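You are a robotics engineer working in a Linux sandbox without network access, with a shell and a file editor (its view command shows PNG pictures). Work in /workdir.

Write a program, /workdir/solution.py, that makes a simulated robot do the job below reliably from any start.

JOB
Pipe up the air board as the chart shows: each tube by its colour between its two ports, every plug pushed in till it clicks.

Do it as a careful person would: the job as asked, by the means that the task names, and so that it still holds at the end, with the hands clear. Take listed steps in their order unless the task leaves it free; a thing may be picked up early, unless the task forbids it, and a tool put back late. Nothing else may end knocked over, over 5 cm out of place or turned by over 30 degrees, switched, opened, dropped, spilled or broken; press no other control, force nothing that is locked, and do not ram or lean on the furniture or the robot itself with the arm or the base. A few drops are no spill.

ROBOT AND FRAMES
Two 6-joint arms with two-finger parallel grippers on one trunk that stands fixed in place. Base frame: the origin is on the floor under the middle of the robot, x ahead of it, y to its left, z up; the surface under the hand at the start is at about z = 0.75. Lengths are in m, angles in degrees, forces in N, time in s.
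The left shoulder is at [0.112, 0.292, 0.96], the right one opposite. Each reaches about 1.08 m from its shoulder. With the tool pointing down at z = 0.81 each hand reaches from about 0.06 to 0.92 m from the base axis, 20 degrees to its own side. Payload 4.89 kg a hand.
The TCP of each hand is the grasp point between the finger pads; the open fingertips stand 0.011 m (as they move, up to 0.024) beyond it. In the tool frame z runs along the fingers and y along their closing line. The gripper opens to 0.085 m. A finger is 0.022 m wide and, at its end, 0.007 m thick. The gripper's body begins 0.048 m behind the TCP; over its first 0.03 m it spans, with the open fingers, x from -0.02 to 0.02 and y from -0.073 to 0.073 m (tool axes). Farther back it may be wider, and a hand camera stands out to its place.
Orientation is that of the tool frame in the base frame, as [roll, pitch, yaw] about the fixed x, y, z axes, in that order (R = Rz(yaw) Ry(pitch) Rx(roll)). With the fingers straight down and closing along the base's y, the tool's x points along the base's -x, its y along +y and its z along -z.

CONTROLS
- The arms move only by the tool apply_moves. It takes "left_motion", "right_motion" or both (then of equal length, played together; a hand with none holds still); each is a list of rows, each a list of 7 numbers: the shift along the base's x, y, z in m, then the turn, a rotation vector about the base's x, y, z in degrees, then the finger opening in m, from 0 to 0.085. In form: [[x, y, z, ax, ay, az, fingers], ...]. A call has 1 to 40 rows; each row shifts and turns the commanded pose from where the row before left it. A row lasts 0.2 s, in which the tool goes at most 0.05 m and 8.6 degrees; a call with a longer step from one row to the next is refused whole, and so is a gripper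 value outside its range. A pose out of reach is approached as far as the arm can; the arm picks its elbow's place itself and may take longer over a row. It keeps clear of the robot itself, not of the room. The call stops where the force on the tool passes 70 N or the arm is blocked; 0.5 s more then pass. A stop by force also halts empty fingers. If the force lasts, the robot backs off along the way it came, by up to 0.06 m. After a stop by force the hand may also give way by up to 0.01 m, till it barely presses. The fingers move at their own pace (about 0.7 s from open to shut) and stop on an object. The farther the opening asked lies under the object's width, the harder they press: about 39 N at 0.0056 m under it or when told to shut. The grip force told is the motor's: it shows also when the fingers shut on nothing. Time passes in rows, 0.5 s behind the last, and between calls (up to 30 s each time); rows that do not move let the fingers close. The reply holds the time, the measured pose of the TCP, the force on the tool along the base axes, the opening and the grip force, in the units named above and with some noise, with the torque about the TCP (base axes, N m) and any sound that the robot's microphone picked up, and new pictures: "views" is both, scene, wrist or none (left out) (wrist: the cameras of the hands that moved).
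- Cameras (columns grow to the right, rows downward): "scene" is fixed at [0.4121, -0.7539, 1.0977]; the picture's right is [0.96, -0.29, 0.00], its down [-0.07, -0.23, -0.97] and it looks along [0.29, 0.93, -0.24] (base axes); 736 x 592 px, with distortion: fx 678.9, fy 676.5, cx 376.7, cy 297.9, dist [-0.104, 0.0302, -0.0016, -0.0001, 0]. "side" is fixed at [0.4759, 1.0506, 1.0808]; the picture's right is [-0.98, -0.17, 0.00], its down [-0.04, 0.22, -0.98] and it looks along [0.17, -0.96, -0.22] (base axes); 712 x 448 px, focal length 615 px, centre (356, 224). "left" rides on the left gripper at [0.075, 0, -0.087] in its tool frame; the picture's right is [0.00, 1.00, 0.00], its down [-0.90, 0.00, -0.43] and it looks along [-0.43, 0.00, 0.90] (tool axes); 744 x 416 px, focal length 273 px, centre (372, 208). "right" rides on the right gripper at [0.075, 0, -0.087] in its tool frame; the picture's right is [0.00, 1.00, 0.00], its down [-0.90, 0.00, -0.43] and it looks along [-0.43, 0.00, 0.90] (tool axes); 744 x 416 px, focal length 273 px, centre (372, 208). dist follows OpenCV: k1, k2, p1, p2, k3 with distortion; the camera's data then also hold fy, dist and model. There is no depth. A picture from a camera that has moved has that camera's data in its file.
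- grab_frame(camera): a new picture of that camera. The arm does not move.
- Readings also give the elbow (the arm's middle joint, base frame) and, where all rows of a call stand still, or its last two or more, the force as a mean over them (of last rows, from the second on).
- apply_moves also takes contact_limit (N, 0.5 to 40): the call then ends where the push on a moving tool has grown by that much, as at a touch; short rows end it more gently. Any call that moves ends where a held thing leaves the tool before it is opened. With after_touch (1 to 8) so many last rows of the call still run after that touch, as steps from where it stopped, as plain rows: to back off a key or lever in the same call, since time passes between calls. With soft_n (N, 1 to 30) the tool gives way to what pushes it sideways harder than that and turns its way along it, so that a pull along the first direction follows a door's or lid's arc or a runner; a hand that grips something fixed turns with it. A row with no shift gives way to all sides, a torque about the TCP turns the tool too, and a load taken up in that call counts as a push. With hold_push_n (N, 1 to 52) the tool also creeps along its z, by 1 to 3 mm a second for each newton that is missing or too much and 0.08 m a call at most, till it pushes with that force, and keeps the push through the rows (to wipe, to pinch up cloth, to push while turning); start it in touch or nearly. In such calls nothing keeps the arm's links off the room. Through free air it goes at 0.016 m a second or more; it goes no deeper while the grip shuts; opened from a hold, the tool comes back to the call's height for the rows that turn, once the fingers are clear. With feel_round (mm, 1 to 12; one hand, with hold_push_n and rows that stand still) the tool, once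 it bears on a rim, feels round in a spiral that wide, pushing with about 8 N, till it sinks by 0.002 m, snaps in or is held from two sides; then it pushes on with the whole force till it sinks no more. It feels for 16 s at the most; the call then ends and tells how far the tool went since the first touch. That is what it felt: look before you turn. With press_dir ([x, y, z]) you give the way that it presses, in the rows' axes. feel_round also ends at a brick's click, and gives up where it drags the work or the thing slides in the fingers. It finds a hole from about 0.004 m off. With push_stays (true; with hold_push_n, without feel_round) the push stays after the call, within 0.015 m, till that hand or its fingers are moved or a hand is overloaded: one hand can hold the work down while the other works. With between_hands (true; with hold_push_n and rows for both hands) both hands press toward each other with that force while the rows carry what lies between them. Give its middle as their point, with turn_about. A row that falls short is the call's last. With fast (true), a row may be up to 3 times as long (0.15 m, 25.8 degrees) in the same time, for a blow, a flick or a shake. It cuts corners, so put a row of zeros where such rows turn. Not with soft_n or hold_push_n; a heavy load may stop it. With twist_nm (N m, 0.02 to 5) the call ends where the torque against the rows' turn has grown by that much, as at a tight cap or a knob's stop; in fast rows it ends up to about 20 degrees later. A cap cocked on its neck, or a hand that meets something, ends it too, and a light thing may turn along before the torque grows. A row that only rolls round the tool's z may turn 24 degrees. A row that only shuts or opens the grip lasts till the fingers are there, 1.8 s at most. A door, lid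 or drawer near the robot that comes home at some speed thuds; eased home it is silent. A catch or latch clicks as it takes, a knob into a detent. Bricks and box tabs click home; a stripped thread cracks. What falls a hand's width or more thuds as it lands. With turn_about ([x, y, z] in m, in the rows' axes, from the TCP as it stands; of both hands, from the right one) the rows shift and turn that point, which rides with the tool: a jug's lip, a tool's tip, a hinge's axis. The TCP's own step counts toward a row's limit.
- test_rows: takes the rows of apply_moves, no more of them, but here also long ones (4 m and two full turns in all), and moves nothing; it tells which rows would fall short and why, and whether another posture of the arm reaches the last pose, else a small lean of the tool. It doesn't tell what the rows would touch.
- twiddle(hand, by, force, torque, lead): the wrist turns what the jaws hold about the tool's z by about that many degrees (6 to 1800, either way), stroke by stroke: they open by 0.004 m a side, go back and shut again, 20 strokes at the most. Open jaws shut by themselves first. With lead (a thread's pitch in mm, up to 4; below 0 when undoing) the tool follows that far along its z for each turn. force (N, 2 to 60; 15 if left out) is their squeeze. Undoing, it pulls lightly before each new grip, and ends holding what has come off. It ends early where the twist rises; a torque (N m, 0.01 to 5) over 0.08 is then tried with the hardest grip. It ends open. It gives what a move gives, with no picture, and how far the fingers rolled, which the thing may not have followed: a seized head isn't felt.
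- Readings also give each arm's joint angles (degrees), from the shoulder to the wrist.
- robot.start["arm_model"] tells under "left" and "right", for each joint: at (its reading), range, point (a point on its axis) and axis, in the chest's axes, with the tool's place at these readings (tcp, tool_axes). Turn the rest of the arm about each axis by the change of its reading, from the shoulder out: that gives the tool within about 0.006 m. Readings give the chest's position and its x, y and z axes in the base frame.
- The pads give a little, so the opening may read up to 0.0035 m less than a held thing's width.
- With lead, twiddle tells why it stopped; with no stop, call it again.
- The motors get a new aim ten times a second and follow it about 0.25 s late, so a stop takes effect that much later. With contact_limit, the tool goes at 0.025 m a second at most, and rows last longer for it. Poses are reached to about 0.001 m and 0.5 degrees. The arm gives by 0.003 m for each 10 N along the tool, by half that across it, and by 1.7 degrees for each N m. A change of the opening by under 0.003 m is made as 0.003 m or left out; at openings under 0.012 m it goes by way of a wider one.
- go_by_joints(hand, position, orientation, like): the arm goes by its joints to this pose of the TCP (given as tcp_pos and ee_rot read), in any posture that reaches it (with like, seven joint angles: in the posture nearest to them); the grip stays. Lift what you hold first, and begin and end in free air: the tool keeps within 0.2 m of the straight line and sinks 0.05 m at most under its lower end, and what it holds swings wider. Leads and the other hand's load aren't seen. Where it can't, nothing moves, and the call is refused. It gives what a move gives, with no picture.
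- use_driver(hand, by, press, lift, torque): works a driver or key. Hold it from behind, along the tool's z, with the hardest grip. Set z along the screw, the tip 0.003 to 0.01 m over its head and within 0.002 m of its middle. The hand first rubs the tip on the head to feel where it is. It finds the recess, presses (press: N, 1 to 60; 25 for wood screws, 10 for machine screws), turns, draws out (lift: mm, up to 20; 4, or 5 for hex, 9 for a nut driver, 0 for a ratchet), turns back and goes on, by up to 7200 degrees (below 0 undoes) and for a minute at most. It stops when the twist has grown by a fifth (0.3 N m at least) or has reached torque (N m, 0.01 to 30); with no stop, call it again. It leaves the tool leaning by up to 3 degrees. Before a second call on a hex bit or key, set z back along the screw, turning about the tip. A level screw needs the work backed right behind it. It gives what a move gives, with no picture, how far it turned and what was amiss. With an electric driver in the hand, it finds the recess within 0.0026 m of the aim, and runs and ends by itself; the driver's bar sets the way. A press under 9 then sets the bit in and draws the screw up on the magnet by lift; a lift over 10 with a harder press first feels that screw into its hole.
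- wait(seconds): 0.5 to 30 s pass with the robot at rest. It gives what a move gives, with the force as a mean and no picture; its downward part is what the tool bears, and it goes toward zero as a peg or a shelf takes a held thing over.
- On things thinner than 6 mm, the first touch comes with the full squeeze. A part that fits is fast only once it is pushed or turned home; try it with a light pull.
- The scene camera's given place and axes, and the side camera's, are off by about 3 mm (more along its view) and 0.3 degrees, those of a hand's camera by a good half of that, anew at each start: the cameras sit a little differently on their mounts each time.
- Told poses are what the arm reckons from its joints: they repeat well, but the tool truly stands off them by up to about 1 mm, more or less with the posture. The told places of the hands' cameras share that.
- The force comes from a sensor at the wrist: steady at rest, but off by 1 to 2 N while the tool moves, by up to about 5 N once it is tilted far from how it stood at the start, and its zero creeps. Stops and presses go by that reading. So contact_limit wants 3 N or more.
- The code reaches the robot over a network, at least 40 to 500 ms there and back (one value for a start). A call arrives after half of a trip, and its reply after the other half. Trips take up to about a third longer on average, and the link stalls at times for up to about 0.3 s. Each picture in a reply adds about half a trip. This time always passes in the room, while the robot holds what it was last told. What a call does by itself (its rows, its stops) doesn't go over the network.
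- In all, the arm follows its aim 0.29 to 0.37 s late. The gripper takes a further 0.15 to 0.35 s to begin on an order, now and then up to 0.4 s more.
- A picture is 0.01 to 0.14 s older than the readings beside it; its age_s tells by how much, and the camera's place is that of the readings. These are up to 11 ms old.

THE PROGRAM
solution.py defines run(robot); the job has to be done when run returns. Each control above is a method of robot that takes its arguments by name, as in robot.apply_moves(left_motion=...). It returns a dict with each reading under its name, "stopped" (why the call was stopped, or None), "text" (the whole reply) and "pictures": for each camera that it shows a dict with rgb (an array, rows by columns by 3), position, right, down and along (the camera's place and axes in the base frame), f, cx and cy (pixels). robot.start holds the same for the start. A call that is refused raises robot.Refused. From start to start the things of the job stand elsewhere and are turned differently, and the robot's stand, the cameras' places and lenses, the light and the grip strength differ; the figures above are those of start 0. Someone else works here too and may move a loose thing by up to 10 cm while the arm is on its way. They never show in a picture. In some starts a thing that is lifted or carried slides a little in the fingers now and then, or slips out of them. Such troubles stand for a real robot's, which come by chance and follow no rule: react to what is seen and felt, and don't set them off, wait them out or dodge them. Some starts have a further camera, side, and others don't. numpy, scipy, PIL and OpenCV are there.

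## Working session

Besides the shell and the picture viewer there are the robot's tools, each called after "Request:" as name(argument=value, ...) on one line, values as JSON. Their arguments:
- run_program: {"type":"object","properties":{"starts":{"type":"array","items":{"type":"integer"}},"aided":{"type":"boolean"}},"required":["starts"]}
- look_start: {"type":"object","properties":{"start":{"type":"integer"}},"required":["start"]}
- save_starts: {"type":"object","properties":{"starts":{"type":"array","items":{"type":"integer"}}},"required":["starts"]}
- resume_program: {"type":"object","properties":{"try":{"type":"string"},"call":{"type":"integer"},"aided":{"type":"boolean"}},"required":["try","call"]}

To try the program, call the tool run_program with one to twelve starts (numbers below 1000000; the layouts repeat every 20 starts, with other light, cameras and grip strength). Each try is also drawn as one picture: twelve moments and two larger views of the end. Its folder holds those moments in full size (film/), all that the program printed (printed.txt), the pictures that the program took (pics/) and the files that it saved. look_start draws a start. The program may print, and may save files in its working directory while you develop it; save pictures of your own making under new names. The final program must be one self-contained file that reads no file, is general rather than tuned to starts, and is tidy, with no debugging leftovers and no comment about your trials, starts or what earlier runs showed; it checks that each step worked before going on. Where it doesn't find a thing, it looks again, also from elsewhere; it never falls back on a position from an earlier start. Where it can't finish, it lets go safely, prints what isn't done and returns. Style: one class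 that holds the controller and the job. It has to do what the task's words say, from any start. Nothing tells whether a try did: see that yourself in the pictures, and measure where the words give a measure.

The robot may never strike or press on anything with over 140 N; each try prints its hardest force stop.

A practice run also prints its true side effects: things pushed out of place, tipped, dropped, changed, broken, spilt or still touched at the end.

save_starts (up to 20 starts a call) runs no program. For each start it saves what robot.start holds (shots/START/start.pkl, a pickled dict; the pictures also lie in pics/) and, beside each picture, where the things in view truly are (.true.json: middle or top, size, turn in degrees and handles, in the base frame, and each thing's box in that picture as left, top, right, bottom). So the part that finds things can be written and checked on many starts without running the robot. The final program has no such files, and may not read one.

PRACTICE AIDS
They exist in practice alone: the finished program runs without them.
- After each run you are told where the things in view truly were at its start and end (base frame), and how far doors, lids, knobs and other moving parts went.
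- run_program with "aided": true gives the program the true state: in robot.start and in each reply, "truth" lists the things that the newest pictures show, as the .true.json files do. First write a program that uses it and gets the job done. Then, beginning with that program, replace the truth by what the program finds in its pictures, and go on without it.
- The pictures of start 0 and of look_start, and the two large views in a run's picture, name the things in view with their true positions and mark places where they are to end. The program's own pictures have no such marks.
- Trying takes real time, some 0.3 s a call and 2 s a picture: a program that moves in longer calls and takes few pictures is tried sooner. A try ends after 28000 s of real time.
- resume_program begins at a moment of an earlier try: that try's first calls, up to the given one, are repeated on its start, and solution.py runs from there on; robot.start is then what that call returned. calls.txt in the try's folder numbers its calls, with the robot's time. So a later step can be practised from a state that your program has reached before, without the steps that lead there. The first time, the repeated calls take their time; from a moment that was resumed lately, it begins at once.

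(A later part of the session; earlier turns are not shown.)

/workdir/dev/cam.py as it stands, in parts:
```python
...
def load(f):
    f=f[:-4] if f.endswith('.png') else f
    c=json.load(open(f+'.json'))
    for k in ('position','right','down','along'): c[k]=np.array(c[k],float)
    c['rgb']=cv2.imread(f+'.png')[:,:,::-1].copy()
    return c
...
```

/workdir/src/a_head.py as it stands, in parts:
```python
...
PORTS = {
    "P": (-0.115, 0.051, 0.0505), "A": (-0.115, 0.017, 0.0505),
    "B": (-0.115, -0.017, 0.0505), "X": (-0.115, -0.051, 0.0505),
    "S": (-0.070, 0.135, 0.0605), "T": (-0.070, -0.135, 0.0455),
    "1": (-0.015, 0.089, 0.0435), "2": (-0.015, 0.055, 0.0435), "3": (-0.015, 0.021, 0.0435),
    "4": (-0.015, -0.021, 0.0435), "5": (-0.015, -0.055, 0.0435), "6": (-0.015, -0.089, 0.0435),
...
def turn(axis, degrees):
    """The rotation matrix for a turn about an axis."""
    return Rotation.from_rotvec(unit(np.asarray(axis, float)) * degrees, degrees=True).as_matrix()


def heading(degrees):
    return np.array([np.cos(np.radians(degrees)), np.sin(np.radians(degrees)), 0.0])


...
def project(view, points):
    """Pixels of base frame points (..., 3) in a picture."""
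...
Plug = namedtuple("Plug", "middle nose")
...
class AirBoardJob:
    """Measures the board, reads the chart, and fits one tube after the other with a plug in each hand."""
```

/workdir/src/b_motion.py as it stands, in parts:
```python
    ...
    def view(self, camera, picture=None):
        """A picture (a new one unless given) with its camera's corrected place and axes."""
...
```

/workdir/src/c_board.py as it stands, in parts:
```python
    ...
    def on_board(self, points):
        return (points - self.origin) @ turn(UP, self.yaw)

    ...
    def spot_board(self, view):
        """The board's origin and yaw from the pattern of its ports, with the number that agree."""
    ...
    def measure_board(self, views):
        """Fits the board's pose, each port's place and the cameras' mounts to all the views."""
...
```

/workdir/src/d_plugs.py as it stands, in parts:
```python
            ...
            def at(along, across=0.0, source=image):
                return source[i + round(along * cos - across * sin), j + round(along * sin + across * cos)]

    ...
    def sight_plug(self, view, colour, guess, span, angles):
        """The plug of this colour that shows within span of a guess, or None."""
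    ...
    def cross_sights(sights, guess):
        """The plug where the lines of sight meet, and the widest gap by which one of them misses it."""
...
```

Request:
run_program(starts=[33,34,35,36,37,38,39,40,41,42])

```text
start 33: the program ran to its end; ended at 845 s after 403 calls; force stops 0; side effects: none; picture: runs/014_start33/film.png
truly, at the start (base frame, m): red air tube middle [0.675, 0.163, 0.763]; red tube plug middle [0.529, 0.163, 0.765], turned -90.0 degrees; red tube plug middle [0.821, 0.163, 0.765], turned -90.0 degrees; yellow air tube middle [0.675, -0.323, 0.763]; yellow tube plug middle [0.529, -0.323, 0.765], turned -90.0 degrees; yellow tube plug middle [0.821, -0.323, 0.765], turned -90.0 degrees; blue air tube middle [0.675, -0.243, 0.763]; blue tube plug middle [0.529, -0.243, 0.765], turned -90.0 degrees; blue tube plug middle [0.821, -0.243, 0.765], turned -90.0 degrees; blue air tube middle [0.675, 0.243, 0.763]; blue tube plug middle [0.529, 0.243, 0.765], turned -90.0 degrees; blue tube plug middle [0.821, 0.243, 0.765], turned -90.0 degrees; blue air tube middle [0.675, 0.283, 0.763]; blue tube plug middle [0.529, 0.283, 0.765], turned -90.0 degrees; blue tube plug middle [0.821, 0.283, 0.765], turned -90.0 degrees; black air tube middle [0.675, -0.283, 0.763]
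truly, at the end (base frame, m): red air tube middle [0.583, 0.05, 0.897]; red tube plug middle [0.605, 0.095, 0.826], turned -154.0 degrees; red tube plug middle [0.56, 0.011, 0.815], turned 110.0 degrees; yellow air tube middle [0.585, -0.133, 0.889]; yellow tube plug middle [0.605, -0.175, 0.81], turned 22.0 degrees; yellow tube plug middle [0.56, -0.091, 0.815], turned 112.0 degrees; blue air tube middle [0.711, -0.089, 0.883]; blue tube plug middle [0.76, -0.16, 0.825], turned 20.0 degrees; blue tube plug middle [0.661, -0.019, 0.809], turned 113.0 degrees; blue air tube middle [0.708, 0.061, 0.892]; blue tube plug middle [0.76, 0.08, 0.825], turned -160.0 degrees; blue tube plug middle [0.66, 0.049, 0.809], turned 113.0 degrees; blue air tube middle [0.613, -0.004, 0.887]; blue tube plug middle [0.56, -0.023, 0.815], turned -67.0 degrees; blue tube plug middle [0.66, 0.015, 0.808], turned 114.0 degrees; black air tube middle [0.696, -0.12, 0.89]
every tube is in

start 34: the program ran to its end; ended at 881 s after 428 calls; force stops 0; side effects: none; picture: runs/014_start34/film.png
truly, at the start (base frame, m): red air tube middle [0.675, 0.213, 0.763]; red tube plug middle [0.529, 0.213, 0.765], turned -90.0 degrees; red tube plug middle [0.821, 0.213, 0.765], turned -90.0 degrees; yellow air tube middle [0.675, -0.273, 0.763]; yellow tube plug middle [0.529, -0.273, 0.765], turned -90.0 degrees; yellow tube plug middle [0.821, -0.273, 0.765], turned -90.0 degrees; blue air tube middle [0.675, -0.193, 0.763]; blue tube plug middle [0.529, -0.193, 0.765], turned -90.0 degrees; blue tube plug middle [0.821, -0.193, 0.765], turned -90.0 degrees; blue air tube middle [0.675, 0.293, 0.763]; blue tube plug middle [0.529, 0.293, 0.765], turned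 -90.0 degrees; blue tube plug middle [0.821, 0.293, 0.765], turned -90.0 degrees; blue air tube middle [0.675, 0.333, 0.763]; blue tube plug middle [0.529, 0.333, 0.765], turned -90.0 degrees; blue tube plug middle [0.821, 0.333, 0.765], turned -90.0 degrees; black air tube middle [0.675, -0.233, 0.763]
truly, at the end (base frame, m): red air tube middle [0.583, 0.1, 0.897]; red tube plug middle [0.605, 0.145, 0.825], turned -154.0 degrees; red tube plug middle [0.56, 0.061, 0.815], turned 109.0 degrees; yellow air tube middle [0.584, -0.083, 0.889]; yellow tube plug middle [0.606, -0.125, 0.81], turned 24.0 degrees; yellow tube plug middle [0.56, -0.041, 0.816], turned 112.0 degrees; blue air tube middle [0.711, -0.039, 0.883]; blue tube plug middle [0.76, -0.109, 0.825], turned 20.0 degrees; blue tube plug middle [0.661, 0.031, 0.809], turned 114.0 degrees; blue air tube middle [0.708, 0.112, 0.892]; blue tube plug middle [0.761, 0.13, 0.825], turned -161.0 degrees; blue tube plug middle [0.66, 0.099, 0.809], turned 113.0 degrees; blue air tube middle [0.613, 0.046, 0.887]; blue tube plug middle [0.56, 0.027, 0.816], turned -67.0 degrees; blue tube plug middle [0.661, 0.065, 0.808], turned 113.0 degrees; black air tube middle [0.717, 0.035, 0.887]
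every tube is in

start 35: the program ran to its end; ended at 860 s after 445 calls; force stops 0; side effects: none; picture: runs/014_start35/film.png
truly, at the start (base frame, m): red air tube middle [0.625, 0.213, 0.763]; red tube plug middle [0.479, 0.213, 0.765], turned -90.0 degrees; red tube plug middle [0.771, 0.213, 0.765], turned -90.0 degrees; yellow air tube middle [0.625, -0.273, 0.763]; yellow tube plug middle [0.479, -0.273, 0.765], turned -90.0 degrees; yellow tube plug middle [0.771, -0.273, 0.765], turned -90.0 degrees; blue air tube middle [0.625, -0.193, 0.763]; blue tube plug middle [0.479, -0.193, 0.765], turned -90.0 degrees; blue tube plug middle [0.771, -0.193, 0.765], turned -90.0 degrees; blue air tube middle [0.625, 0.293, 0.763]; blue tube plug middle [0.479, 0.293, 0.765], turned -90.0 degrees; blue tube plug middle [0.771, 0.293, 0.765], turned -90.0 degrees; blue air tube middle [0.625, 0.333, 0.763]; blue tube plug middle [0.479, 0.333, 0.765], turned -90.0 degrees; blue tube plug middle [0.771, 0.333, 0.765], turned -90.0 degrees; black air tube middle [0.625, -0.233, 0.763]
truly, at the end (base frame, m): red air tube middle [0.533, 0.1, 0.897]; red tube plug middle [0.556, 0.145, 0.825], turned -154.0 degrees; red tube plug middle [0.511, 0.061, 0.815], turned 111.0 degrees; yellow air tube middle [0.535, -0.083, 0.889]; yellow tube plug middle [0.556, -0.125, 0.81], turned 22.0 degrees; yellow tube plug middle [0.511, -0.041, 0.816], turned 111.0 degrees; blue air tube middle [0.658, 0.112, 0.892]; blue tube plug middle [0.61, 0.099, 0.809], turned -70.0 degrees; blue tube plug middle [0.711, 0.13, 0.825], turned 22.0 degrees; blue air tube middle [0.657, -0.039, 0.882]; blue tube plug middle [0.611, 0.031, 0.809], turned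 -68.0 degrees; blue tube plug middle [0.71, -0.11, 0.825], turned -157.0 degrees; blue air tube middle [0.564, 0.046, 0.887]; blue tube plug middle [0.511, 0.027, 0.816], turned -69.0 degrees; blue tube plug middle [0.611, 0.065, 0.809], turned 116.0 degrees; black air tube middle [0.565, -0.023, 0.887]
every tube is in

start 36: the program ran to its end; ended at 886 s after 401 calls; force stops 0; side effects: none; picture: runs/014_start36/film.png
truly, at the start (base frame, m): red air tube middle [0.625, 0.213, 0.763]; red tube plug middle [0.479, 0.213, 0.765], turned -90.0 degrees; red tube plug middle [0.771, 0.213, 0.765], turned -90.0 degrees; yellow air tube middle [0.625, -0.273, 0.763]; yellow tube plug middle [0.479, -0.273, 0.765], turned -90.0 degrees; yellow tube plug middle [0.771, -0.273, 0.765], turned -90.0 degrees; blue air tube middle [0.625, -0.193, 0.763]; blue tube plug middle [0.479, -0.193, 0.765], turned -90.0 degrees; blue tube plug middle [0.771, -0.193, 0.765], turned -90.0 degrees; blue air tube middle [0.625, 0.293, 0.763]; blue tube plug middle [0.479, 0.293, 0.765], turned -90.0 degrees; blue tube plug middle [0.771, 0.293, 0.765], turned -90.0 degrees; blue air tube middle [0.625, 0.333, 0.763]; blue tube plug middle [0.479, 0.333, 0.765], turned -90.0 degrees; blue tube plug middle [0.771, 0.333, 0.765], turned -90.0 degrees; black air tube middle [0.625, -0.233, 0.763]
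truly, at the end (base frame, m): red air tube middle [0.533, 0.1, 0.897]; red tube plug middle [0.555, 0.145, 0.825], turned -155.0 degrees; red tube plug middle [0.51, 0.061, 0.816], turned 110.0 degrees; yellow air tube middle [0.534, -0.083, 0.889]; yellow tube plug middle [0.555, -0.125, 0.81], turned 24.0 degrees; yellow tube plug middle [0.51, -0.041, 0.816], turned 110.0 degrees; blue air tube middle [0.563, 0.046, 0.887]; blue tube plug middle [0.61, 0.065, 0.808], turned -69.0 degrees; blue tube plug middle [0.51, 0.027, 0.816], turned 115.0 degrees; blue air tube middle [0.661, -0.039, 0.883]; blue tube plug middle [0.61, 0.031, 0.809], turned -69.0 degrees; blue tube plug middle [0.71, -0.11, 0.825], turned -157.0 degrees; blue air tube middle [0.658, 0.112, 0.892]; blue tube plug middle [0.71, 0.13, 0.825], turned -159.0 degrees; blue tube plug middle [0.61, 0.099, 0.809], turned 112.0 degrees; black air tube middle [0.563, -0.026, 0.887]
every tube is in

start 37: the program ran to its end; ended at 840 s after 402 calls; force stops 0; side effects: none; picture: runs/014_start37/film.png
truly, at the start (base frame, m): red air tube middle [0.625, 0.213, 0.763]; red tube plug middle [0.479, 0.213, 0.765], turned -90.0 degrees; red tube plug middle [0.77, 0.213, 0.765], turned -90.0 degrees; yellow air tube middle [0.625, -0.273, 0.763]; yellow tube plug middle [0.48, -0.273, 0.765], turned -90.0 degrees; yellow tube plug middle [0.771, -0.273, 0.765], turned -90.0 degrees; blue air tube middle [0.625, -0.193, 0.763]; blue tube plug middle [0.48, -0.193, 0.765], turned -90.0 degrees; blue tube plug middle [0.771, -0.193, 0.765], turned -90.0 degrees; blue air tube middle [0.625, 0.293, 0.763]; blue tube plug middle [0.479, 0.293, 0.765], turned -90.0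 degrees; blue tube plug middle [0.77, 0.293, 0.765], turned -90.0 degrees; blue air tube middle [0.625, 0.333, 0.763]; blue tube plug middle [0.479, 0.333, 0.765], turned -90.0 degrees; blue tube plug middle [0.77, 0.333, 0.765], turned -90.0 degrees; black air tube middle [0.625, -0.233, 0.763]
truly, at the end (base frame, m): red air tube middle [0.532, 0.1, 0.897]; red tube plug middle [0.555, 0.145, 0.825], turned -152.0 degrees; red tube plug middle [0.51, 0.061, 0.815], turned 111.0 degrees; yellow air tube middle [0.534, -0.083, 0.889]; yellow tube plug middle [0.555, -0.125, 0.81], turned 22.0 degrees; yellow tube plug middle [0.51, -0.041, 0.816], turned 111.0 degrees; blue air tube middle [0.658, 0.112, 0.892]; blue tube plug middle [0.61, 0.099, 0.809], turned -69.0 degrees; blue tube plug middle [0.71, 0.13, 0.825], turned 25.0 degrees; blue air tube middle [0.66, -0.039, 0.883]; blue tube plug middle [0.61, 0.031, 0.809], turned -69.0 degrees; blue tube plug middle [0.71, -0.109, 0.825], turned -158.0 degrees; blue air tube middle [0.563, 0.046, 0.887]; blue tube plug middle [0.51, 0.027, 0.816], turned -67.0 degrees; blue tube plug middle [0.61, 0.065, 0.809], turned 114.0 degrees; black air tube middle [0.667, 0.035, 0.887]
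every tube is in

start 38: the program ran to its end; ended at 892 s after 408 calls; force stops 0; side effects: none; picture: runs/014_start38/film.png
truly, at the start (base frame, m): red air tube middle [0.625, 0.213, 0.763]; red tube plug middle [0.479, 0.213, 0.765], turned -90.0 degrees; red tube plug middle [0.771, 0.213, 0.765], turned -90.0 degrees; yellow air tube middle [0.625, -0.273, 0.763]; yellow tube plug middle [0.479, -0.273, 0.765], turned -90.0 degrees; yellow tube plug middle [0.771, -0.273, 0.765], turned -90.0 degrees; blue air tube middle [0.625, -0.193, 0.763]; blue tube plug middle [0.479, -0.193, 0.765], turned -90.0 degrees; blue tube plug middle [0.771, -0.193, 0.765], turned -90.0 degrees; blue air tube middle [0.625, 0.293, 0.763]; blue tube plug middle [0.479, 0.293, 0.765], turned -90.0 degrees; blue tube plug middle [0.771, 0.293, 0.765], turned -90.0 degrees; blue air tube middle [0.625, 0.333, 0.763]; blue tube plug middle [0.479, 0.333, 0.765], turned -90.0 degrees; blue tube plug middle [0.771, 0.333, 0.765], turned -90.0 degrees; black air tube middle [0.625, -0.233, 0.763]
truly, at the end (base frame, m): red air tube middle [0.533, 0.1, 0.897]; red tube plug middle [0.555, 0.145, 0.825], turned -154.0 degrees; red tube plug middle [0.51, 0.061, 0.816], turned 111.0 degrees; yellow air tube middle [0.535, -0.083, 0.889]; yellow tube plug middle [0.556, -0.125, 0.81], turned 22.0 degrees; yellow tube plug middle [0.51, -0.041, 0.815], turned 111.0 degrees; blue air tube middle [0.658, 0.111, 0.892]; blue tube plug middle [0.61, 0.099, 0.809], turned -73.0 degrees; blue tube plug middle [0.71, 0.13, 0.825], turned 25.0 degrees; blue air tube middle [0.661, -0.039, 0.883]; blue tube plug middle [0.611, 0.031, 0.809], turned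 -67.0 degrees; blue tube plug middle [0.71, -0.109, 0.825], turned -158.0 degrees; blue air tube middle [0.563, 0.046, 0.887]; blue tube plug middle [0.51, 0.027, 0.815], turned -68.0 degrees; blue tube plug middle [0.61, 0.065, 0.809], turned 115.0 degrees; black air tube middle [0.667, 0.034, 0.887]
every tube is in

start 39: the program ran to its end; ended at 818 s after 399 calls; force stops 0; side effects: none; picture: runs/014_start39/film.png
truly, at the start (base frame, m): red air tube middle [0.625, 0.213, 0.763]; red tube plug middle [0.479, 0.213, 0.765], turned -90.0 degrees; red tube plug middle [0.771, 0.213, 0.765], turned -90.0 degrees; yellow air tube middle [0.625, -0.273, 0.763]; yellow tube plug middle [0.479, -0.273, 0.765], turned -90.0 degrees; yellow tube plug middle [0.771, -0.273, 0.765], turned -90.0 degrees; blue air tube middle [0.625, -0.193, 0.763]; blue tube plug middle [0.479, -0.193, 0.765], turned -90.0 degrees; blue tube plug middle [0.771, -0.193, 0.765], turned -90.0 degrees; blue air tube middle [0.625, 0.293, 0.763]; blue tube plug middle [0.479, 0.293, 0.765], turned -90.0 degrees; blue tube plug middle [0.771, 0.293, 0.765], turned -90.0 degrees; blue air tube middle [0.625, 0.333, 0.763]; blue tube plug middle [0.479, 0.333, 0.765], turned -90.0 degrees; blue tube plug middle [0.771, 0.333, 0.765], turned -90.0 degrees; black air tube middle [0.625, -0.233, 0.763]
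truly, at the end (base frame, m): red air tube middle [0.533, 0.1, 0.897]; red tube plug middle [0.555, 0.145, 0.825], turned -155.0 degrees; red tube plug middle [0.51, 0.061, 0.815], turned 110.0 degrees; yellow air tube middle [0.534, -0.083, 0.889]; yellow tube plug middle [0.555, -0.125, 0.81], turned 24.0 degrees; yellow tube plug middle [0.51, -0.041, 0.816], turned 111.0 degrees; blue air tube middle [0.658, 0.111, 0.892]; blue tube plug middle [0.61, 0.099, 0.809], turned -70.0 degrees; blue tube plug middle [0.71, 0.13, 0.825], turned 24.0 degrees; blue air tube middle [0.661, -0.039, 0.883]; blue tube plug middle [0.611, 0.03, 0.809], turned -69.0 degrees; blue tube plug middle [0.71, -0.11, 0.825], turned -158.0 degrees; blue air tube middle [0.563, 0.046, 0.887]; blue tube plug middle [0.51, 0.027, 0.816], turned -67.0 degrees; blue tube plug middle [0.61, 0.065, 0.808], turned 112.0 degrees; black air tube middle [0.646, -0.071, 0.891]
every tube is in

start 40: the program ran to its end; ended at 993 s after 469 calls; force stops 0; side effects: none; picture: runs/014_start40/film.png
truly, at the start (base frame, m): red air tube middle [0.725, 0.313, 0.763]; red tube plug middle [0.579, 0.313, 0.765], turned -90.0 degrees; red tube plug middle [0.871, 0.313, 0.765], turned -90.0 degrees; yellow air tube middle [0.725, -0.173, 0.763]; yellow tube plug middle [0.579, -0.173, 0.765], turned -90.0 degrees; yellow tube plug middle [0.871, -0.173, 0.765], turned -90.0 degrees; blue air tube middle [0.725, -0.093, 0.763]; blue tube plug middle [0.579, -0.093, 0.765], turned -90.0 degrees; blue tube plug middle [0.871, -0.093, 0.765], turned -90.0 degrees; blue air tube middle [0.725, 0.393, 0.763]; blue tube plug middle [0.579, 0.393, 0.765], turned -90.0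 degrees; blue tube plug middle [0.871, 0.393, 0.765], turned -90.0 degrees; blue air tube middle [0.725, 0.433, 0.763]; blue tube plug middle [0.579, 0.433, 0.765], turned -90.0 degrees; blue tube plug middle [0.871, 0.433, 0.765], turned -90.0 degrees; black air tube middle [0.725, -0.133, 0.763]
truly, at the end (base frame, m): red air tube middle [0.633, 0.2, 0.897]; red tube plug middle [0.655, 0.245, 0.825], turned -155.0 degrees; red tube plug middle [0.61, 0.161, 0.815], turned 111.0 degrees; yellow air tube middle [0.635, 0.017, 0.889]; yellow tube plug middle [0.655, -0.025, 0.81], turned 22.0 degrees; yellow tube plug middle [0.61, 0.059, 0.815], turned 112.0 degrees; blue air tube middle [0.663, 0.146, 0.887]; blue tube plug middle [0.71, 0.165, 0.808], turned -67.0 degrees; blue tube plug middle [0.61, 0.127, 0.816], turned 115.0 degrees; blue air tube middle [0.756, 0.06, 0.882]; blue tube plug middle [0.71, 0.131, 0.809], turned -67.0 degrees; blue tube plug middle [0.81, -0.009, 0.825], turned -158.0 degrees; blue air tube middle [0.758, 0.211, 0.892]; blue tube plug middle [0.81, 0.23, 0.824], turned -158.0 degrees; blue tube plug middle [0.71, 0.199, 0.809], turned 112.0 degrees; black air tube middle [0.764, 0.136, 0.888]
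the left hand fell short of its aim
every tube is in

start 41: the program ran to its end; ended at 884 s after 406 calls; force stops 0; side effects: none; picture: runs/014_start41/film.png
truly, at the start (base frame, m): red air tube middle [0.625, 0.213, 0.763]; red tube plug middle [0.479, 0.213, 0.765], turned -90.0 degrees; red tube plug middle [0.771, 0.213, 0.765], turned -90.0 degrees; yellow air tube middle [0.625, -0.273, 0.763]; yellow tube plug middle [0.479, -0.273, 0.765], turned -90.0 degrees; yellow tube plug middle [0.771, -0.273, 0.765], turned -90.0 degrees; blue air tube middle [0.625, -0.193, 0.763]; blue tube plug middle [0.479, -0.193, 0.765], turned -90.0 degrees; blue tube plug middle [0.771, -0.193, 0.765], turned -90.0 degrees; blue air tube middle [0.625, 0.293, 0.763]; blue tube plug middle [0.479, 0.293, 0.765], turned -90.0 degrees; blue tube plug middle [0.771, 0.293, 0.765], turned -90.0 degrees; blue air tube middle [0.625, 0.333, 0.763]; blue tube plug middle [0.479, 0.333, 0.765], turned -90.0 degrees; blue tube plug middle [0.771, 0.333, 0.765], turned -90.0 degrees; black air tube middle [0.625, -0.233, 0.763]
truly, at the end (base frame, m): red air tube middle [0.533, 0.101, 0.897]; red tube plug middle [0.555, 0.145, 0.826], turned -155.0 degrees; red tube plug middle [0.51, 0.061, 0.815], turned 110.0 degrees; yellow air tube middle [0.535, -0.083, 0.889]; yellow tube plug middle [0.555, -0.125, 0.81], turned 23.0 degrees; yellow tube plug middle [0.51, -0.041, 0.816], turned 111.0 degrees; blue air tube middle [0.658, 0.112, 0.892]; blue tube plug middle [0.61, 0.099, 0.809], turned -69.0 degrees; blue tube plug middle [0.71, 0.13, 0.825], turned 22.0 degrees; blue air tube middle [0.66, -0.039, 0.883]; blue tube plug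 middle [0.611, 0.031, 0.809], turned -69.0 degrees; blue tube plug middle [0.71, -0.109, 0.825], turned -158.0 degrees; blue air tube middle [0.563, 0.046, 0.887]; blue tube plug middle [0.51, 0.027, 0.816], turned -68.0 degrees; blue tube plug middle [0.61, 0.065, 0.809], turned 113.0 degrees; black air tube middle [0.563, -0.025, 0.887]
every tube is in

start 42: the program ran to its end; ended at 884 s after 425 calls; force stops 0; side effects: none; picture: runs/014_start42/film.png
truly, at the start (base frame, m): red air tube middle [0.625, 0.163, 0.763]; red tube plug middle [0.479, 0.163, 0.765], turned -90.0 degrees; red tube plug middle [0.77, 0.163, 0.765], turned -90.0 degrees; yellow air tube middle [0.625, -0.323, 0.763]; yellow tube plug middle [0.48, -0.323, 0.765], turned -90.0 degrees; yellow tube plug middle [0.771, -0.323, 0.765], turned -90.0 degrees; blue air tube middle [0.625, -0.243, 0.763]; blue tube plug middle [0.48, -0.243, 0.765], turned -90.0 degrees; blue tube plug middle [0.771, -0.243, 0.765], turned -90.0 degrees; blue air tube middle [0.625, 0.243, 0.763]; blue tube plug middle [0.479, 0.243, 0.765], turned -90.0 degrees; blue tube plug middle [0.77, 0.243, 0.765], turned -90.0 degrees; blue air tube middle [0.625, 0.283, 0.763]; blue tube plug middle [0.479, 0.283, 0.765], turned -90.0 degrees; blue tube plug middle [0.77, 0.283, 0.765], turned -90.0 degrees; black air tube middle [0.625, -0.283, 0.763]
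truly, at the end (base frame, m): red air tube middle [0.533, 0.05, 0.897]; red tube plug middle [0.556, 0.095, 0.825], turned -154.0 degrees; red tube plug middle [0.51, 0.011, 0.815], turned 109.0 degrees; yellow air tube middle [0.535, -0.133, 0.889]; yellow tube plug middle [0.556, -0.175, 0.81], turned 25.0 degrees; yellow tube plug middle [0.511, -0.091, 0.815], turned 110.0 degrees; blue air tube middle [0.563, -0.004, 0.887]; blue tube plug middle [0.611, 0.015, 0.808], turned -70.0 degrees; blue tube plug middle [0.51, -0.023, 0.816], turned 117.0 degrees; blue air tube middle [0.658, 0.062, 0.892]; blue tube plug middle [0.711, 0.08, 0.825], turned -160.0 degrees; blue tube plug middle [0.61, 0.049, 0.809], turned 114.0 degrees; blue air tube middle [0.662, -0.087, 0.883]; blue tube plug middle [0.611, -0.019, 0.809], turned -67.0 degrees; blue tube plug middle [0.71, -0.159, 0.825], turned -158.0 degrees; black air tube middle [0.647, -0.12, 0.891]
every tube is in
```

```bash
cd /workdir; cp solution.py dev/sol_014.py; cat runs/014_start40/printed.txt; ls runs/014_start40 runs/014_start40/film; ls runs/014_start40/pics | wc -l; grep -n "wait" runs/014_start40/calls.txt | head; head -5 runs/014_start40/calls.txt
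```

```text
the left hand fell short of its aim
every tube is in
runs/014_start40:
calls.txt
film
film.png
pics
printed.txt
solution.py

runs/014_start40/film:
00_0s.png
01_36s.png
02_78s.png
03_113s.png
04_161s.png
05_227s.png
06_358s.png
07_495s.png
08_650s.png
09_758s.png
10_887s.png
11_993s.png
400
335:335 716.1 s wait
1 2.7 s apply_moves
2 6.2 s apply_moves
3 9.1 s apply_moves
4 11.7 s apply_moves
5 14.2 s apply_moves
```

View /workdir/runs/014_start40/film.png

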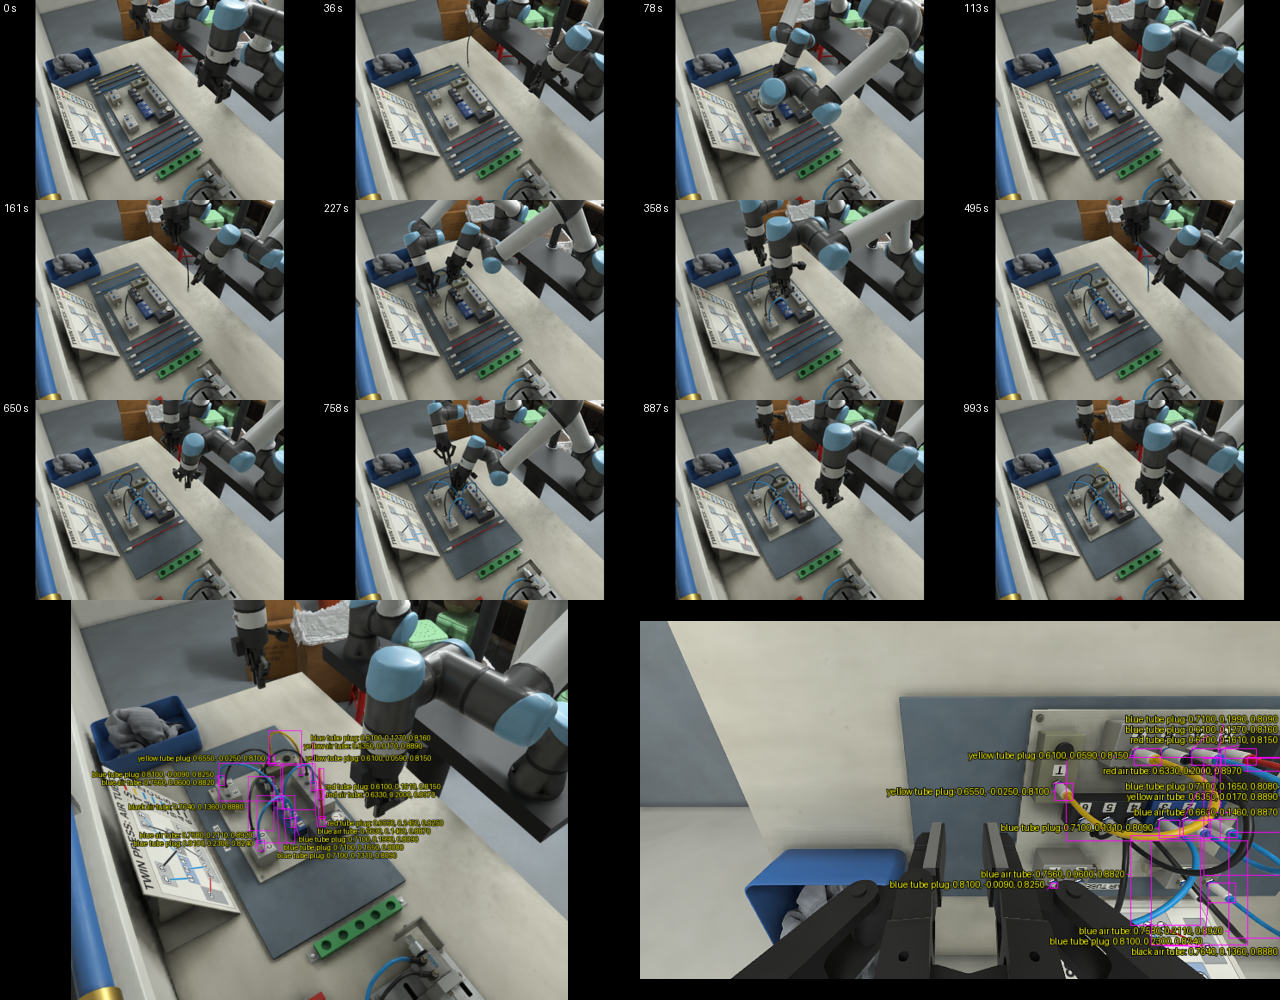

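```bash
cd /workdir && sed -n 300,375p runs/014_start40/calls.txt | tr '\n' ';' | sed 's/ s apply_moves//g'; echo; ls runs/014_start40/pics | tail -30 | tr '\n' ' '; ls runs/014_start40/pics | head -4; cat runs/014_start40/pics/$(ls runs/014_start40/pics | grep json | tail -1)
```

```text
300 635.1;301 636.6;302 639.2;303 642.5;304 645.4;305 647.0;306 649.6;307 653.0;308 655.5;309 657.0;310 659.5;311 662.8;312 665.4;313 667.9;314 670.6;315 672.1;316 675.5;317 678.0;318 679.6;319 681.2;320 683.8;321 687.1;322 688.8;323 691.3;324 693.9;325 695.4;326 698.8;327 701.4;328 704.0;329 705.6;330 707.1;331 708.7;332 710.4;333 711.9;334 713.5;335 716.1 s wait;336 719.9;337 725.0;338 728.4;339 731.3;340 732.9;341 734.4;342 735.9;343 739.2;344 741.7;345 743.9;346 745.5;347 750.0;348 751.4;349 752.7;350 755.5;351 758.4;352 759.8;353 761.5;354 763.1;355 765.8;356 768.6;357 769.9;358 771.1;359 773.8;360 776.8;361 778.1;362 779.9;363 781.5;364 784.0;365 785.0;366 785.9;367 787.9;368 789.6;369 791.3;370 792.9;371 794.6;372 795.9;373 797.9;374 799.7;375 802.6;
476_left.json 476_left.png 476_right.json 476_right.png 478_right.json 478_right.png 479_right.json 479_right.png 480_right.json 480_right.png 487_left.json 487_left.png 488_left.json 488_left.png 489_left.json 489_left.png 490_left.json 490_left.png 497_right.json 497_right.png 498_right.json 498_right.png 499_right.json 499_right.png 500_right.json 500_right.png 524_left.json 524_left.png 524_right.json 524_right.png 000_left.json
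000_left.png
000_right.json
000_right.png
{"position": [0.6481, -0.0097, 1.0765], "right": [0.0007, 1.0, -0.0021], "down": [0.9029, 0.0003, 0.43], "along": [0.43, -0.0022, -0.9029], "f": 273.1, "cx": 372.0, "cy": 208.0, "age_s": 0.024}
```

```bash
cd /workdir && cat > solution.py <<'EOF'
def run(robot):
    print(robot.start.get("text"))
    for c in ("left", "right", "scene"):
        robot.grab_frame(camera=c)
EOF
```

```text
(no output)
```

Request:
resume_program(try="runs/014_start40", call=334)

```text
start 40: the program ran to its end; ended at 714 s after 3 calls; force stops 0; side effects: air black b is still touched; picture: runs/015_start40/film.png
truly, at the start (base frame, m): red air tube middle [0.725, 0.313, 0.763]; red tube plug middle [0.579, 0.313, 0.765], turned -90.0 degrees; red tube plug middle [0.871, 0.313, 0.765], turned -90.0 degrees; yellow air tube middle [0.725, -0.173, 0.763]; yellow tube plug middle [0.579, -0.173, 0.765], turned -90.0 degrees; yellow tube plug middle [0.871, -0.173, 0.765], turned -90.0 degrees; blue air tube middle [0.725, -0.093, 0.763]; blue tube plug middle [0.579, -0.093, 0.765], turned -90.0 degrees; blue tube plug middle [0.871, -0.093, 0.765], turned -90.0 degrees; blue air tube middle [0.725, 0.393, 0.763]; blue tube plug middle [0.579, 0.393, 0.765], turned -90.0 degrees; blue tube plug middle [0.871, 0.393, 0.765], turned -90.0 degrees; blue air tube middle [0.725, 0.433, 0.763]; blue tube plug middle [0.579, 0.433, 0.765], turned -90.0 degrees; blue tube plug middle [0.871, 0.433, 0.765], turned -90.0 degrees; black air tube middle [0.725, -0.133, 0.763]
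truly, at the end (base frame, m): red air tube middle [0.725, 0.313, 0.763]; red tube plug middle [0.58, 0.313, 0.765], turned -90.0 degrees; red tube plug middle [0.87, 0.313, 0.765], turned -90.0 degrees; yellow air tube middle [0.725, -0.173, 0.763]; yellow tube plug middle [0.579, -0.173, 0.765], turned -90.0 degrees; yellow tube plug middle [0.87, -0.173, 0.765], turned -90.0 degrees; blue air tube middle [0.663, 0.146, 0.887]; blue tube plug middle [0.71, 0.165, 0.808], turned -68.0 degrees; blue tube plug middle [0.61, 0.127, 0.815], turned 114.0 degrees; blue air tube middle [0.757, 0.059, 0.883]; blue tube plug middle [0.71, 0.131, 0.809], turned -67.0 degrees; blue tube plug middle [0.81, -0.009, 0.825], turned -158.0 degrees; blue air tube middle [0.758, 0.211, 0.892]; blue tube plug middle [0.81, 0.23, 0.824], turned -158.0 degrees; blue tube plug middle [0.71, 0.199, 0.808], turned 112.0 degrees; black air tube middle [0.766, 0.134, 0.887]
time: 713.5
left_tcp_pos: [0.4512, 0.0622, 1.0803]
left_ee_rot: [-179.5, 19.8, 60.6]
left_wrist_force: [2.1, 22.7, 10.9]
left_ft_torque: [0.19, 0.2, -0.53]
left_gripper_width: 0.0419
left_grasp_force: 6.2
left_joint angles: [18.6, 2.3, 0.0, 97.8, 95.7, 70.7, -101.6]
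left_elbow: [0.0739, 0.4081, 1.3851]
left hand out of reach, approached as far as the arm can: row 2 (row 2: the arm would meet the other arm; short by 0.008 m and 8.0 degrees)
right_tcp_pos: [0.4133, 0.0151, 0.9734]
right_ee_rot: [179.7, 6.7, -90.5]
right_wrist_force: [-1.2, -22.5, -11.8]
right_ft_torque: [1.62, 0.06, -0.12]
right_gripper_width: 0.0115
right_grasp_force: 43.1
right_joint angles: [34.6, 9.5, 0.0, 106.5, 119.6, 84.3, -54.8]
right_elbow: [0.114, -0.3741, 1.3789]
left joints allow a turn about the tool's z of: [10.0, 0.0]
chest position: [0.0, 0.0, 0.96]
chest axes: [[1.0, 0.0, 0.0], [0.0, 1.0, 0.0], [0.0, 0.0, 1.0]]
```

```bash
cd /workdir && cp dev/sol_014.py solution.py; python3 - <<'EOF'
import json,glob,os,numpy as np
for f in sorted(glob.glob('/workdir/runs/014_start40/pics/*.json')):
    n=int(os.path.basename(f)[:3])
    if 325<=n<=400:
        d=json.load(open(f)); print(os.path.basename(f)[:-5], np.round(np.array(d['position'])-[.725,.11,.7585],3), np.round(d['along'],2))
EOF
cat dev/mont.py; ls runs/015_start40/pics
```

```text
327_right [-0.196 -0.195  0.218] [-0.41  0.58 -0.7 ]
328_right [-0.196 -0.195  0.218] [-0.41  0.58 -0.7 ]
329_right [-0.35  -0.19   0.216] [ 0.41  0.59 -0.7 ]
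330_right [-0.274 -0.216  0.219] [ 0.    0.71 -0.7 ]
336_left [-0.196  0.182  0.22 ] [-0.41 -0.59 -0.7 ]
337_left [-0.196  0.182  0.22 ] [-0.41 -0.59 -0.7 ]
338_left [-0.348  0.171  0.211] [ 0.41 -0.59 -0.7 ]
339_left [-0.247  0.17   0.186] [-0.   -0.72 -0.7 ]
341_left [-0.247  0.17   0.186] [ 0.   -0.72 -0.7 ]
342_left [-0.19   0.168  0.208] [-0.41 -0.59 -0.7 ]
343_left [-0.338  0.18   0.221] [ 0.41 -0.59 -0.7 ]
344_left [-0.245  0.168  0.184] [ 0.   -0.72 -0.7 ]
345_left [-0.245  0.168  0.185] [ 0.   -0.72 -0.7 ]
346_left [-0.188  0.164  0.205] [-0.41 -0.59 -0.7 ]
347_left [-0.336  0.182  0.225] [ 0.41 -0.59 -0.7 ]
348_left [-0.279  0.202  0.263] [ 0.   -0.72 -0.7 ]
349_left [-0.279  0.202  0.263] [ 0.   -0.72 -0.7 ]
350_left [-0.19   0.171  0.212] [-0.41 -0.59 -0.7 ]
351_left [-0.341  0.175  0.216] [ 0.41 -0.59 -0.69]
352_left [-0.243  0.169  0.185] [-0.   -0.72 -0.7 ]
353_left [-0.243  0.169  0.185] [-0.   -0.72 -0.7 ]
354_left [-0.187  0.166  0.207] [-0.41 -0.59 -0.7 ]
356_left [-0.334  0.183  0.225] [ 0.41 -0.59 -0.7 ]
357_left [-0.277  0.198  0.256] [ 0.   -0.72 -0.7 ]
358_left [-0.277  0.198  0.256] [ 0.01 -0.72 -0.7 ]
359_left [-0.189  0.169  0.209] [-0.41 -0.59 -0.7 ]
360_left [-0.34   0.175  0.216] [ 0.41 -0.59 -0.7 ]
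361_left [-0.243  0.169  0.185] [ 0.   -0.72 -0.7 ]
362_left [-0.31   0.314  0.291] [-0.   -0.91 -0.41]
362_right [-0.311 -0.171  0.301] [-0.    0.5  -0.87]
363_left [-0.219  0.148  0.384] [-0.41 -0.59 -0.7 ]
364_left [-0.219  0.148  0.384] [-0.41 -0.59 -0.7 ]
365_left [-0.373  0.101  0.387] [ 0.42 -0.59 -0.69]
366_left [-0.309  0.102  0.408] [ 0.   -0.72 -0.7 ]
367_left [-0.309  0.102  0.408] [ 0.   -0.72 -0.7 ]
368_left [-0.309  0.102  0.408] [ 0.   -0.72 -0.7 ]
369_left [-0.254  0.103  0.44 ] [-0.41 -0.59 -0.7 ]
371_left [-0.382  0.1    0.451] [ 0.41 -0.59 -0.7 ]
372_left [-0.382  0.1    0.451] [ 0.41 -0.59 -0.7 ]
373_left [-0.333  0.127  0.435] [-0.   -0.72 -0.7 ]
374_left [-0.221  0.077  0.418] [-0.41 -0.59 -0.7 ]
375_left [-0.221  0.077  0.418] [-0.41 -0.59 -0.7 ]
376_left [-0.381  0.072  0.415] [ 0.41 -0.59 -0.69]
377_left [-0.31   0.09   0.407] [ 0.   -0.72 -0.69]
378_left [-0.211  0.033  0.379] [-0.42 -0.58 -0.7 ]
379_left [-0.211  0.033  0.379] [-0.42 -0.58 -0.7 ]
380_left [-0.211  0.033  0.379] [-0.42 -0.58 -0.7 ]
381_left [-0.211  0.033  0.379] [-0.42 -0.58 -0.7 ]
382_left [-0.211  0.033  0.379] [-0.42 -0.58 -0.7 ]
383_left [-0.211  0.033  0.379] [-0.42 -0.58 -0.7 ]
384_left [-0.224  0.04   0.379] [-0.36 -0.62 -0.7 ]
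390_left [-0.194  0.18   0.22 ] [-0.41 -0.59 -0.7 ]
391_left [-0.194  0.18   0.22 ] [-0.41 -0.59 -0.7 ]
392_left [-0.194  0.18   0.22 ] [-0.41 -0.59 -0.7 ]
393_left [-0.194  0.18   0.22 ] [-0.41 -0.59 -0.7 ]
394_left [-0.354  0.172  0.21 ] [ 0.41 -0.58 -0.7 ]
395_left [-0.276  0.2    0.215] [ 0.01 -0.71 -0.7 ]
import sys,cv2,numpy as np
def mont(files,out,cols=2,scale=1.0,crop=None):
    ims=[]
    for f in files:
        im=cv2.imread(f) if isinstance(f,str) else f
        if crop: im=im[crop[1]:crop[3],crop[0]:crop[2]]
        im=cv2.resize(im,None,fx=scale,fy=scale,interpolation=cv2.INTER_CUBIC if scale>1 else cv2.INTER_AREA)
        if isinstance(f,str): cv2.putText(im,f.split('/')[-1][:-4],(3,14),0,.5,(0,0,255),1)
        ims.append(im)
    H=max(i.shape[0] for i in ims);W=max(i.shape[1] for i in ims)
    rows=(len(ims)+cols-1)//cols
    o=np.zeros((H*rows,W*cols,3),np.uint8)
    for k,i in enumerate(ims): o[k//cols*H:k//cols*H+i.shape[0],k%cols*W:k%cols*W+i.shape[1]]=i
    cv2.imwrite(out,o)
if __name__=='__main__':
    a=sys.argv[1:]
    crop=None
    if a[0].startswith('c='): crop=[int(x) for x in a[0][2:].split(',')]; a=a[1:]
    mont(a[2:],'/workdir/v/a.png',int(a[0]),float(a[1]),crop)
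385_left.json
385_left.png
386_left.json
386_left.png
387_right.json
387_right.png
388_scene.json
388_scene.png
```

```bash
cd /workdir/runs/014_start40/pics && python3 ../../../dev/mont.py 3 0.62 337_left.png 338_left.png 339_left.png 342_left.png 343_left.png 344_left.png 347_left.png 348_left.png 362_left.png 364_left.png 365_left.png 366_left.png
```

```text
(no output)
```

View /workdir/v/a.png

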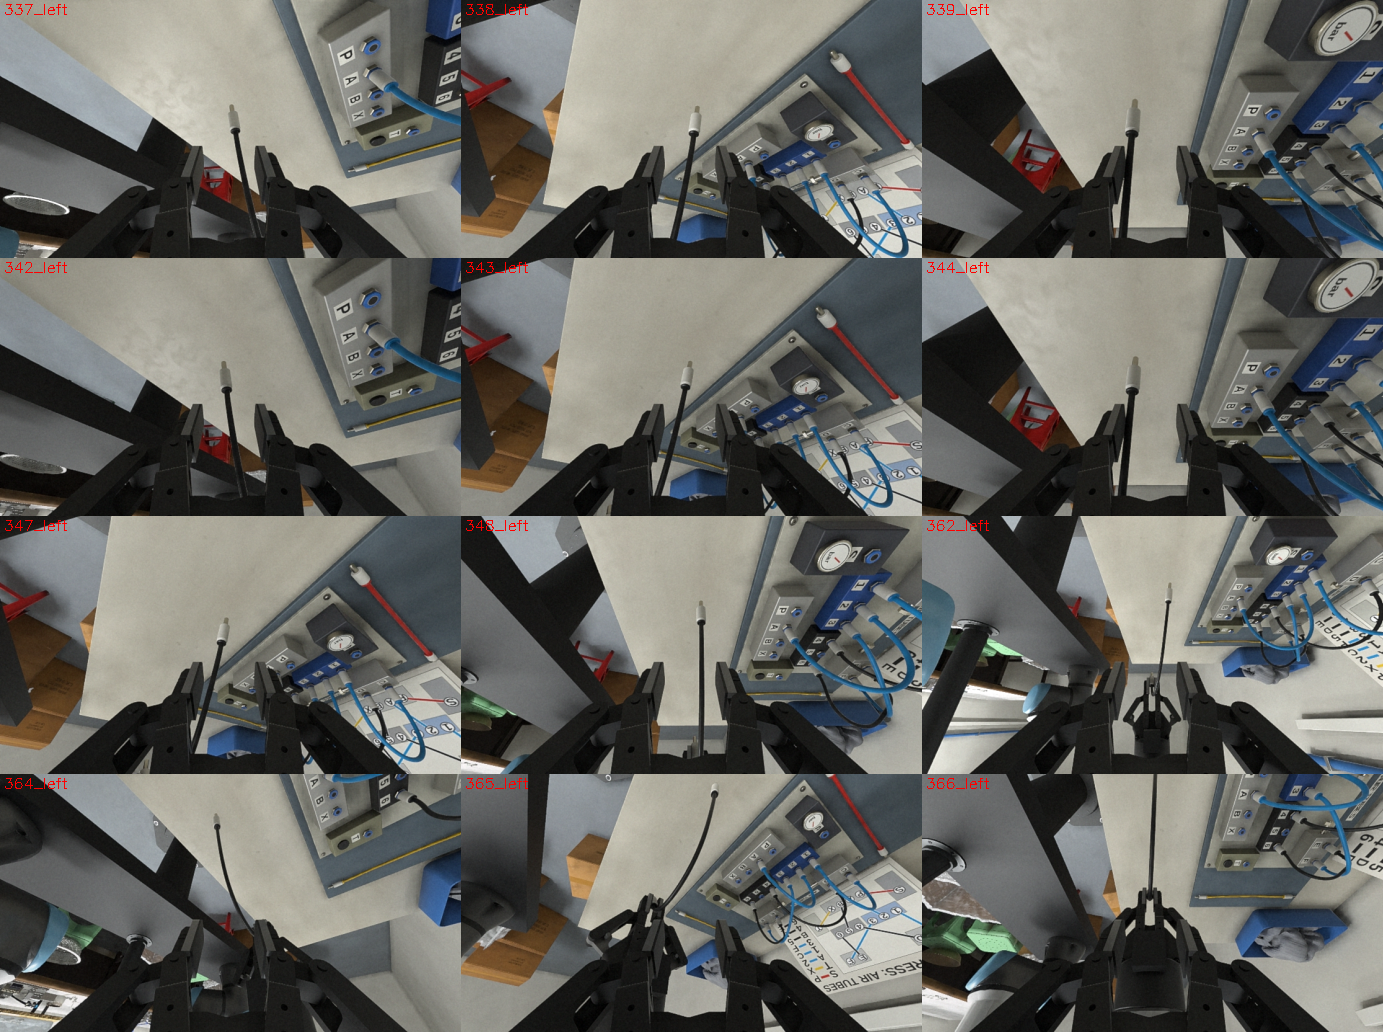

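```bash
cd /workdir && ls runs/014_start40/pics | grep json | head -20 | tr '\n' ' '; cat > dev/off.py <<'EOF'
import sys,json,glob,os,importlib.util,numpy as np,cv2
np.set_printoptions(precision=1,suppress=True,linewidth=170)
def load(path='/workdir/solution.py'):
    sp=importlib.util.spec_from_file_location('sol',path); m=importlib.util.module_from_spec(sp); sp.loader.exec_module(m); return m
def pic(run,name):
    d=json.load(open(f'/workdir/runs/{run}/pics/{name}.json'))
    d['rgb']=cv2.imread(f'/workdir/runs/{run}/pics/{name}.png')[...,::-1]
    for k in ('position','right','down','along'): d[k]=np.array(d[k])
    return d
def names(run): return sorted(os.path.basename(f)[:-5] for f in glob.glob(f'/workdir/runs/{run}/pics/*.json'))
def job(S,run):
    j=S.AirBoardJob.__new__(S.AirBoardJob)
    j.mount={h:np.zeros(6) for h in S.HANDS}; j.now={f'{h}_gripper_width':.04 for h in S.HANDS}; j.held={}
    ns=[n for n in names(run) if n[4:] in S.HANDS]
    vs=[j.view(n[4:],pic(run,n)) for n in ns[:12]]
    c,j.origin,j.yaw=max((j.spot_board(v) for v in vs[:4]),key=lambda r:r[0])
    j.ports={n:j.at(*p) for n,p in S.PORTS.items()}
    ok=j.measure_board([v for v,n in zip(vs,ns) if int(n[:3])>0][:6])
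    return j
EOF
cat > /tmp/t1.py <<'EOF'
import sys; sys.path.insert(0,'/workdir/dev')
from off import *
S=load(); run='014_start40'; j=job(S,run); print(j.origin*1000,j.yaw,[m*1000 for m in j.mount.values()])
guess=S.Plug(j.at(-.27,.072,.079),S.turn(S.heading(0),14)@-S.UP)
for trio in (('337','338','339'),('341','342','343'),('345','346','347'),('349','350','351'),('391','394','395')):
    sights=[];plug=guess
    for n in trio:
        v=j.view('left',pic(run,n+'_left'))
        s=j.sight_plug(v,'black',plug,.05,range(-24,25,6))
        if s is None: print(n,None); continue
        sights.append((v,s)); plug,gap=j.cross_sights(sights,plug)
        print(n,j.on_board(s.middle)*1000,S.project(v,s.middle),'->',j.on_board(plug.middle)*1000,round(gap*1000,2), np.linalg.norm(plug.middle-s.middle)*1000)
EOF
python3 /tmp/t1.py
```

```text
000_left.json 000_right.json 000_scene.json 000_side.json 001_left.json 001_right.json 002_left.json 002_right.json 004_left.json 004_right.json 005_left.json 005_right.json 009_left.json 009_right.json 012_right.json 013_right.json 015_right.json 024_left.json 026_left.json 027_left.json [724.7 110.1 758.9] -0.014008937259033405 [array([ 1. ,  0.1, -2.1,  2.1,  0.3,  1.2]), array([-2.2, -0.8,  3. , -1.3, -0.5,  0.5])]
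337 [-271.6   62.6   69.9] [377.1 196.7] -> [-271.6   62.6   69.9] 0.0 1.8163283462131336e-11
338 [-245.7   37.7   45.3] [378.6 206.6] -> [-267.2   67.7   79.4] 1.9 50.21418192446927
339 [-265.3   50.8   58. ] [340.6 195.9] -> [-265.4   67.3   77.7] 3.35 25.65907519642287
341 [-264.1   58.3   66.5] [340.6 196.3] -> [-264.1   58.3   66.5] 0.0 4.271473975239334e-12
342 [-268.2   62.5   69.8] [363.7 197. ] -> [-262.2   70.3   79.7] 0.35 13.985499131545568
343 [-244.    36.1   43.6] [365. 200.] -> [-263.    67.6   78.4] 2.45 50.61884393182656
345 [-261.7   55.6   63.8] [341.2 195.2] -> [-261.7   55.6   63.8] 0.0 1.4541908674370036e-11
346 [-267.9   62.3   68.9] [358.5 198.1] -> [-259.1   73.2   83. ] 0.35 19.94316993541951
347 [-278.3   69.4  121. ] [340.1 229.5] -> [-262.7   62.9   87. ] 21.34 38.05462994300911
349 [-264.2   63.3   70.8] [386.6 160.2] -> [-264.2   63.3   70.8] 0.0 1.636044629363706e-11
350 [-267.7   62.    68.7] [368.3 195.8] -> [-264.5   66.1   74.5] 0.16 7.809986412368615
351 [-242.8   37.6   44.6] [372.9 201.2] -> [-263.5   67.4   78.1] 2.33 49.41694245369894
391 [-283.8   61.2   65.1] [363.1 200.2] -> [-283.8   61.2   65.1] 0.0 4.382851474033043e-11
394 [-274.2   64.8   69.9] [374.6 200. ] -> [-277.6   69.4   75.8] 0.03 8.193534937033993
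395 [-276.7   66.4   72. ] [367.7 196.9] -> [-277.2   69.5   75.7] 0.59 4.787449689786713
```

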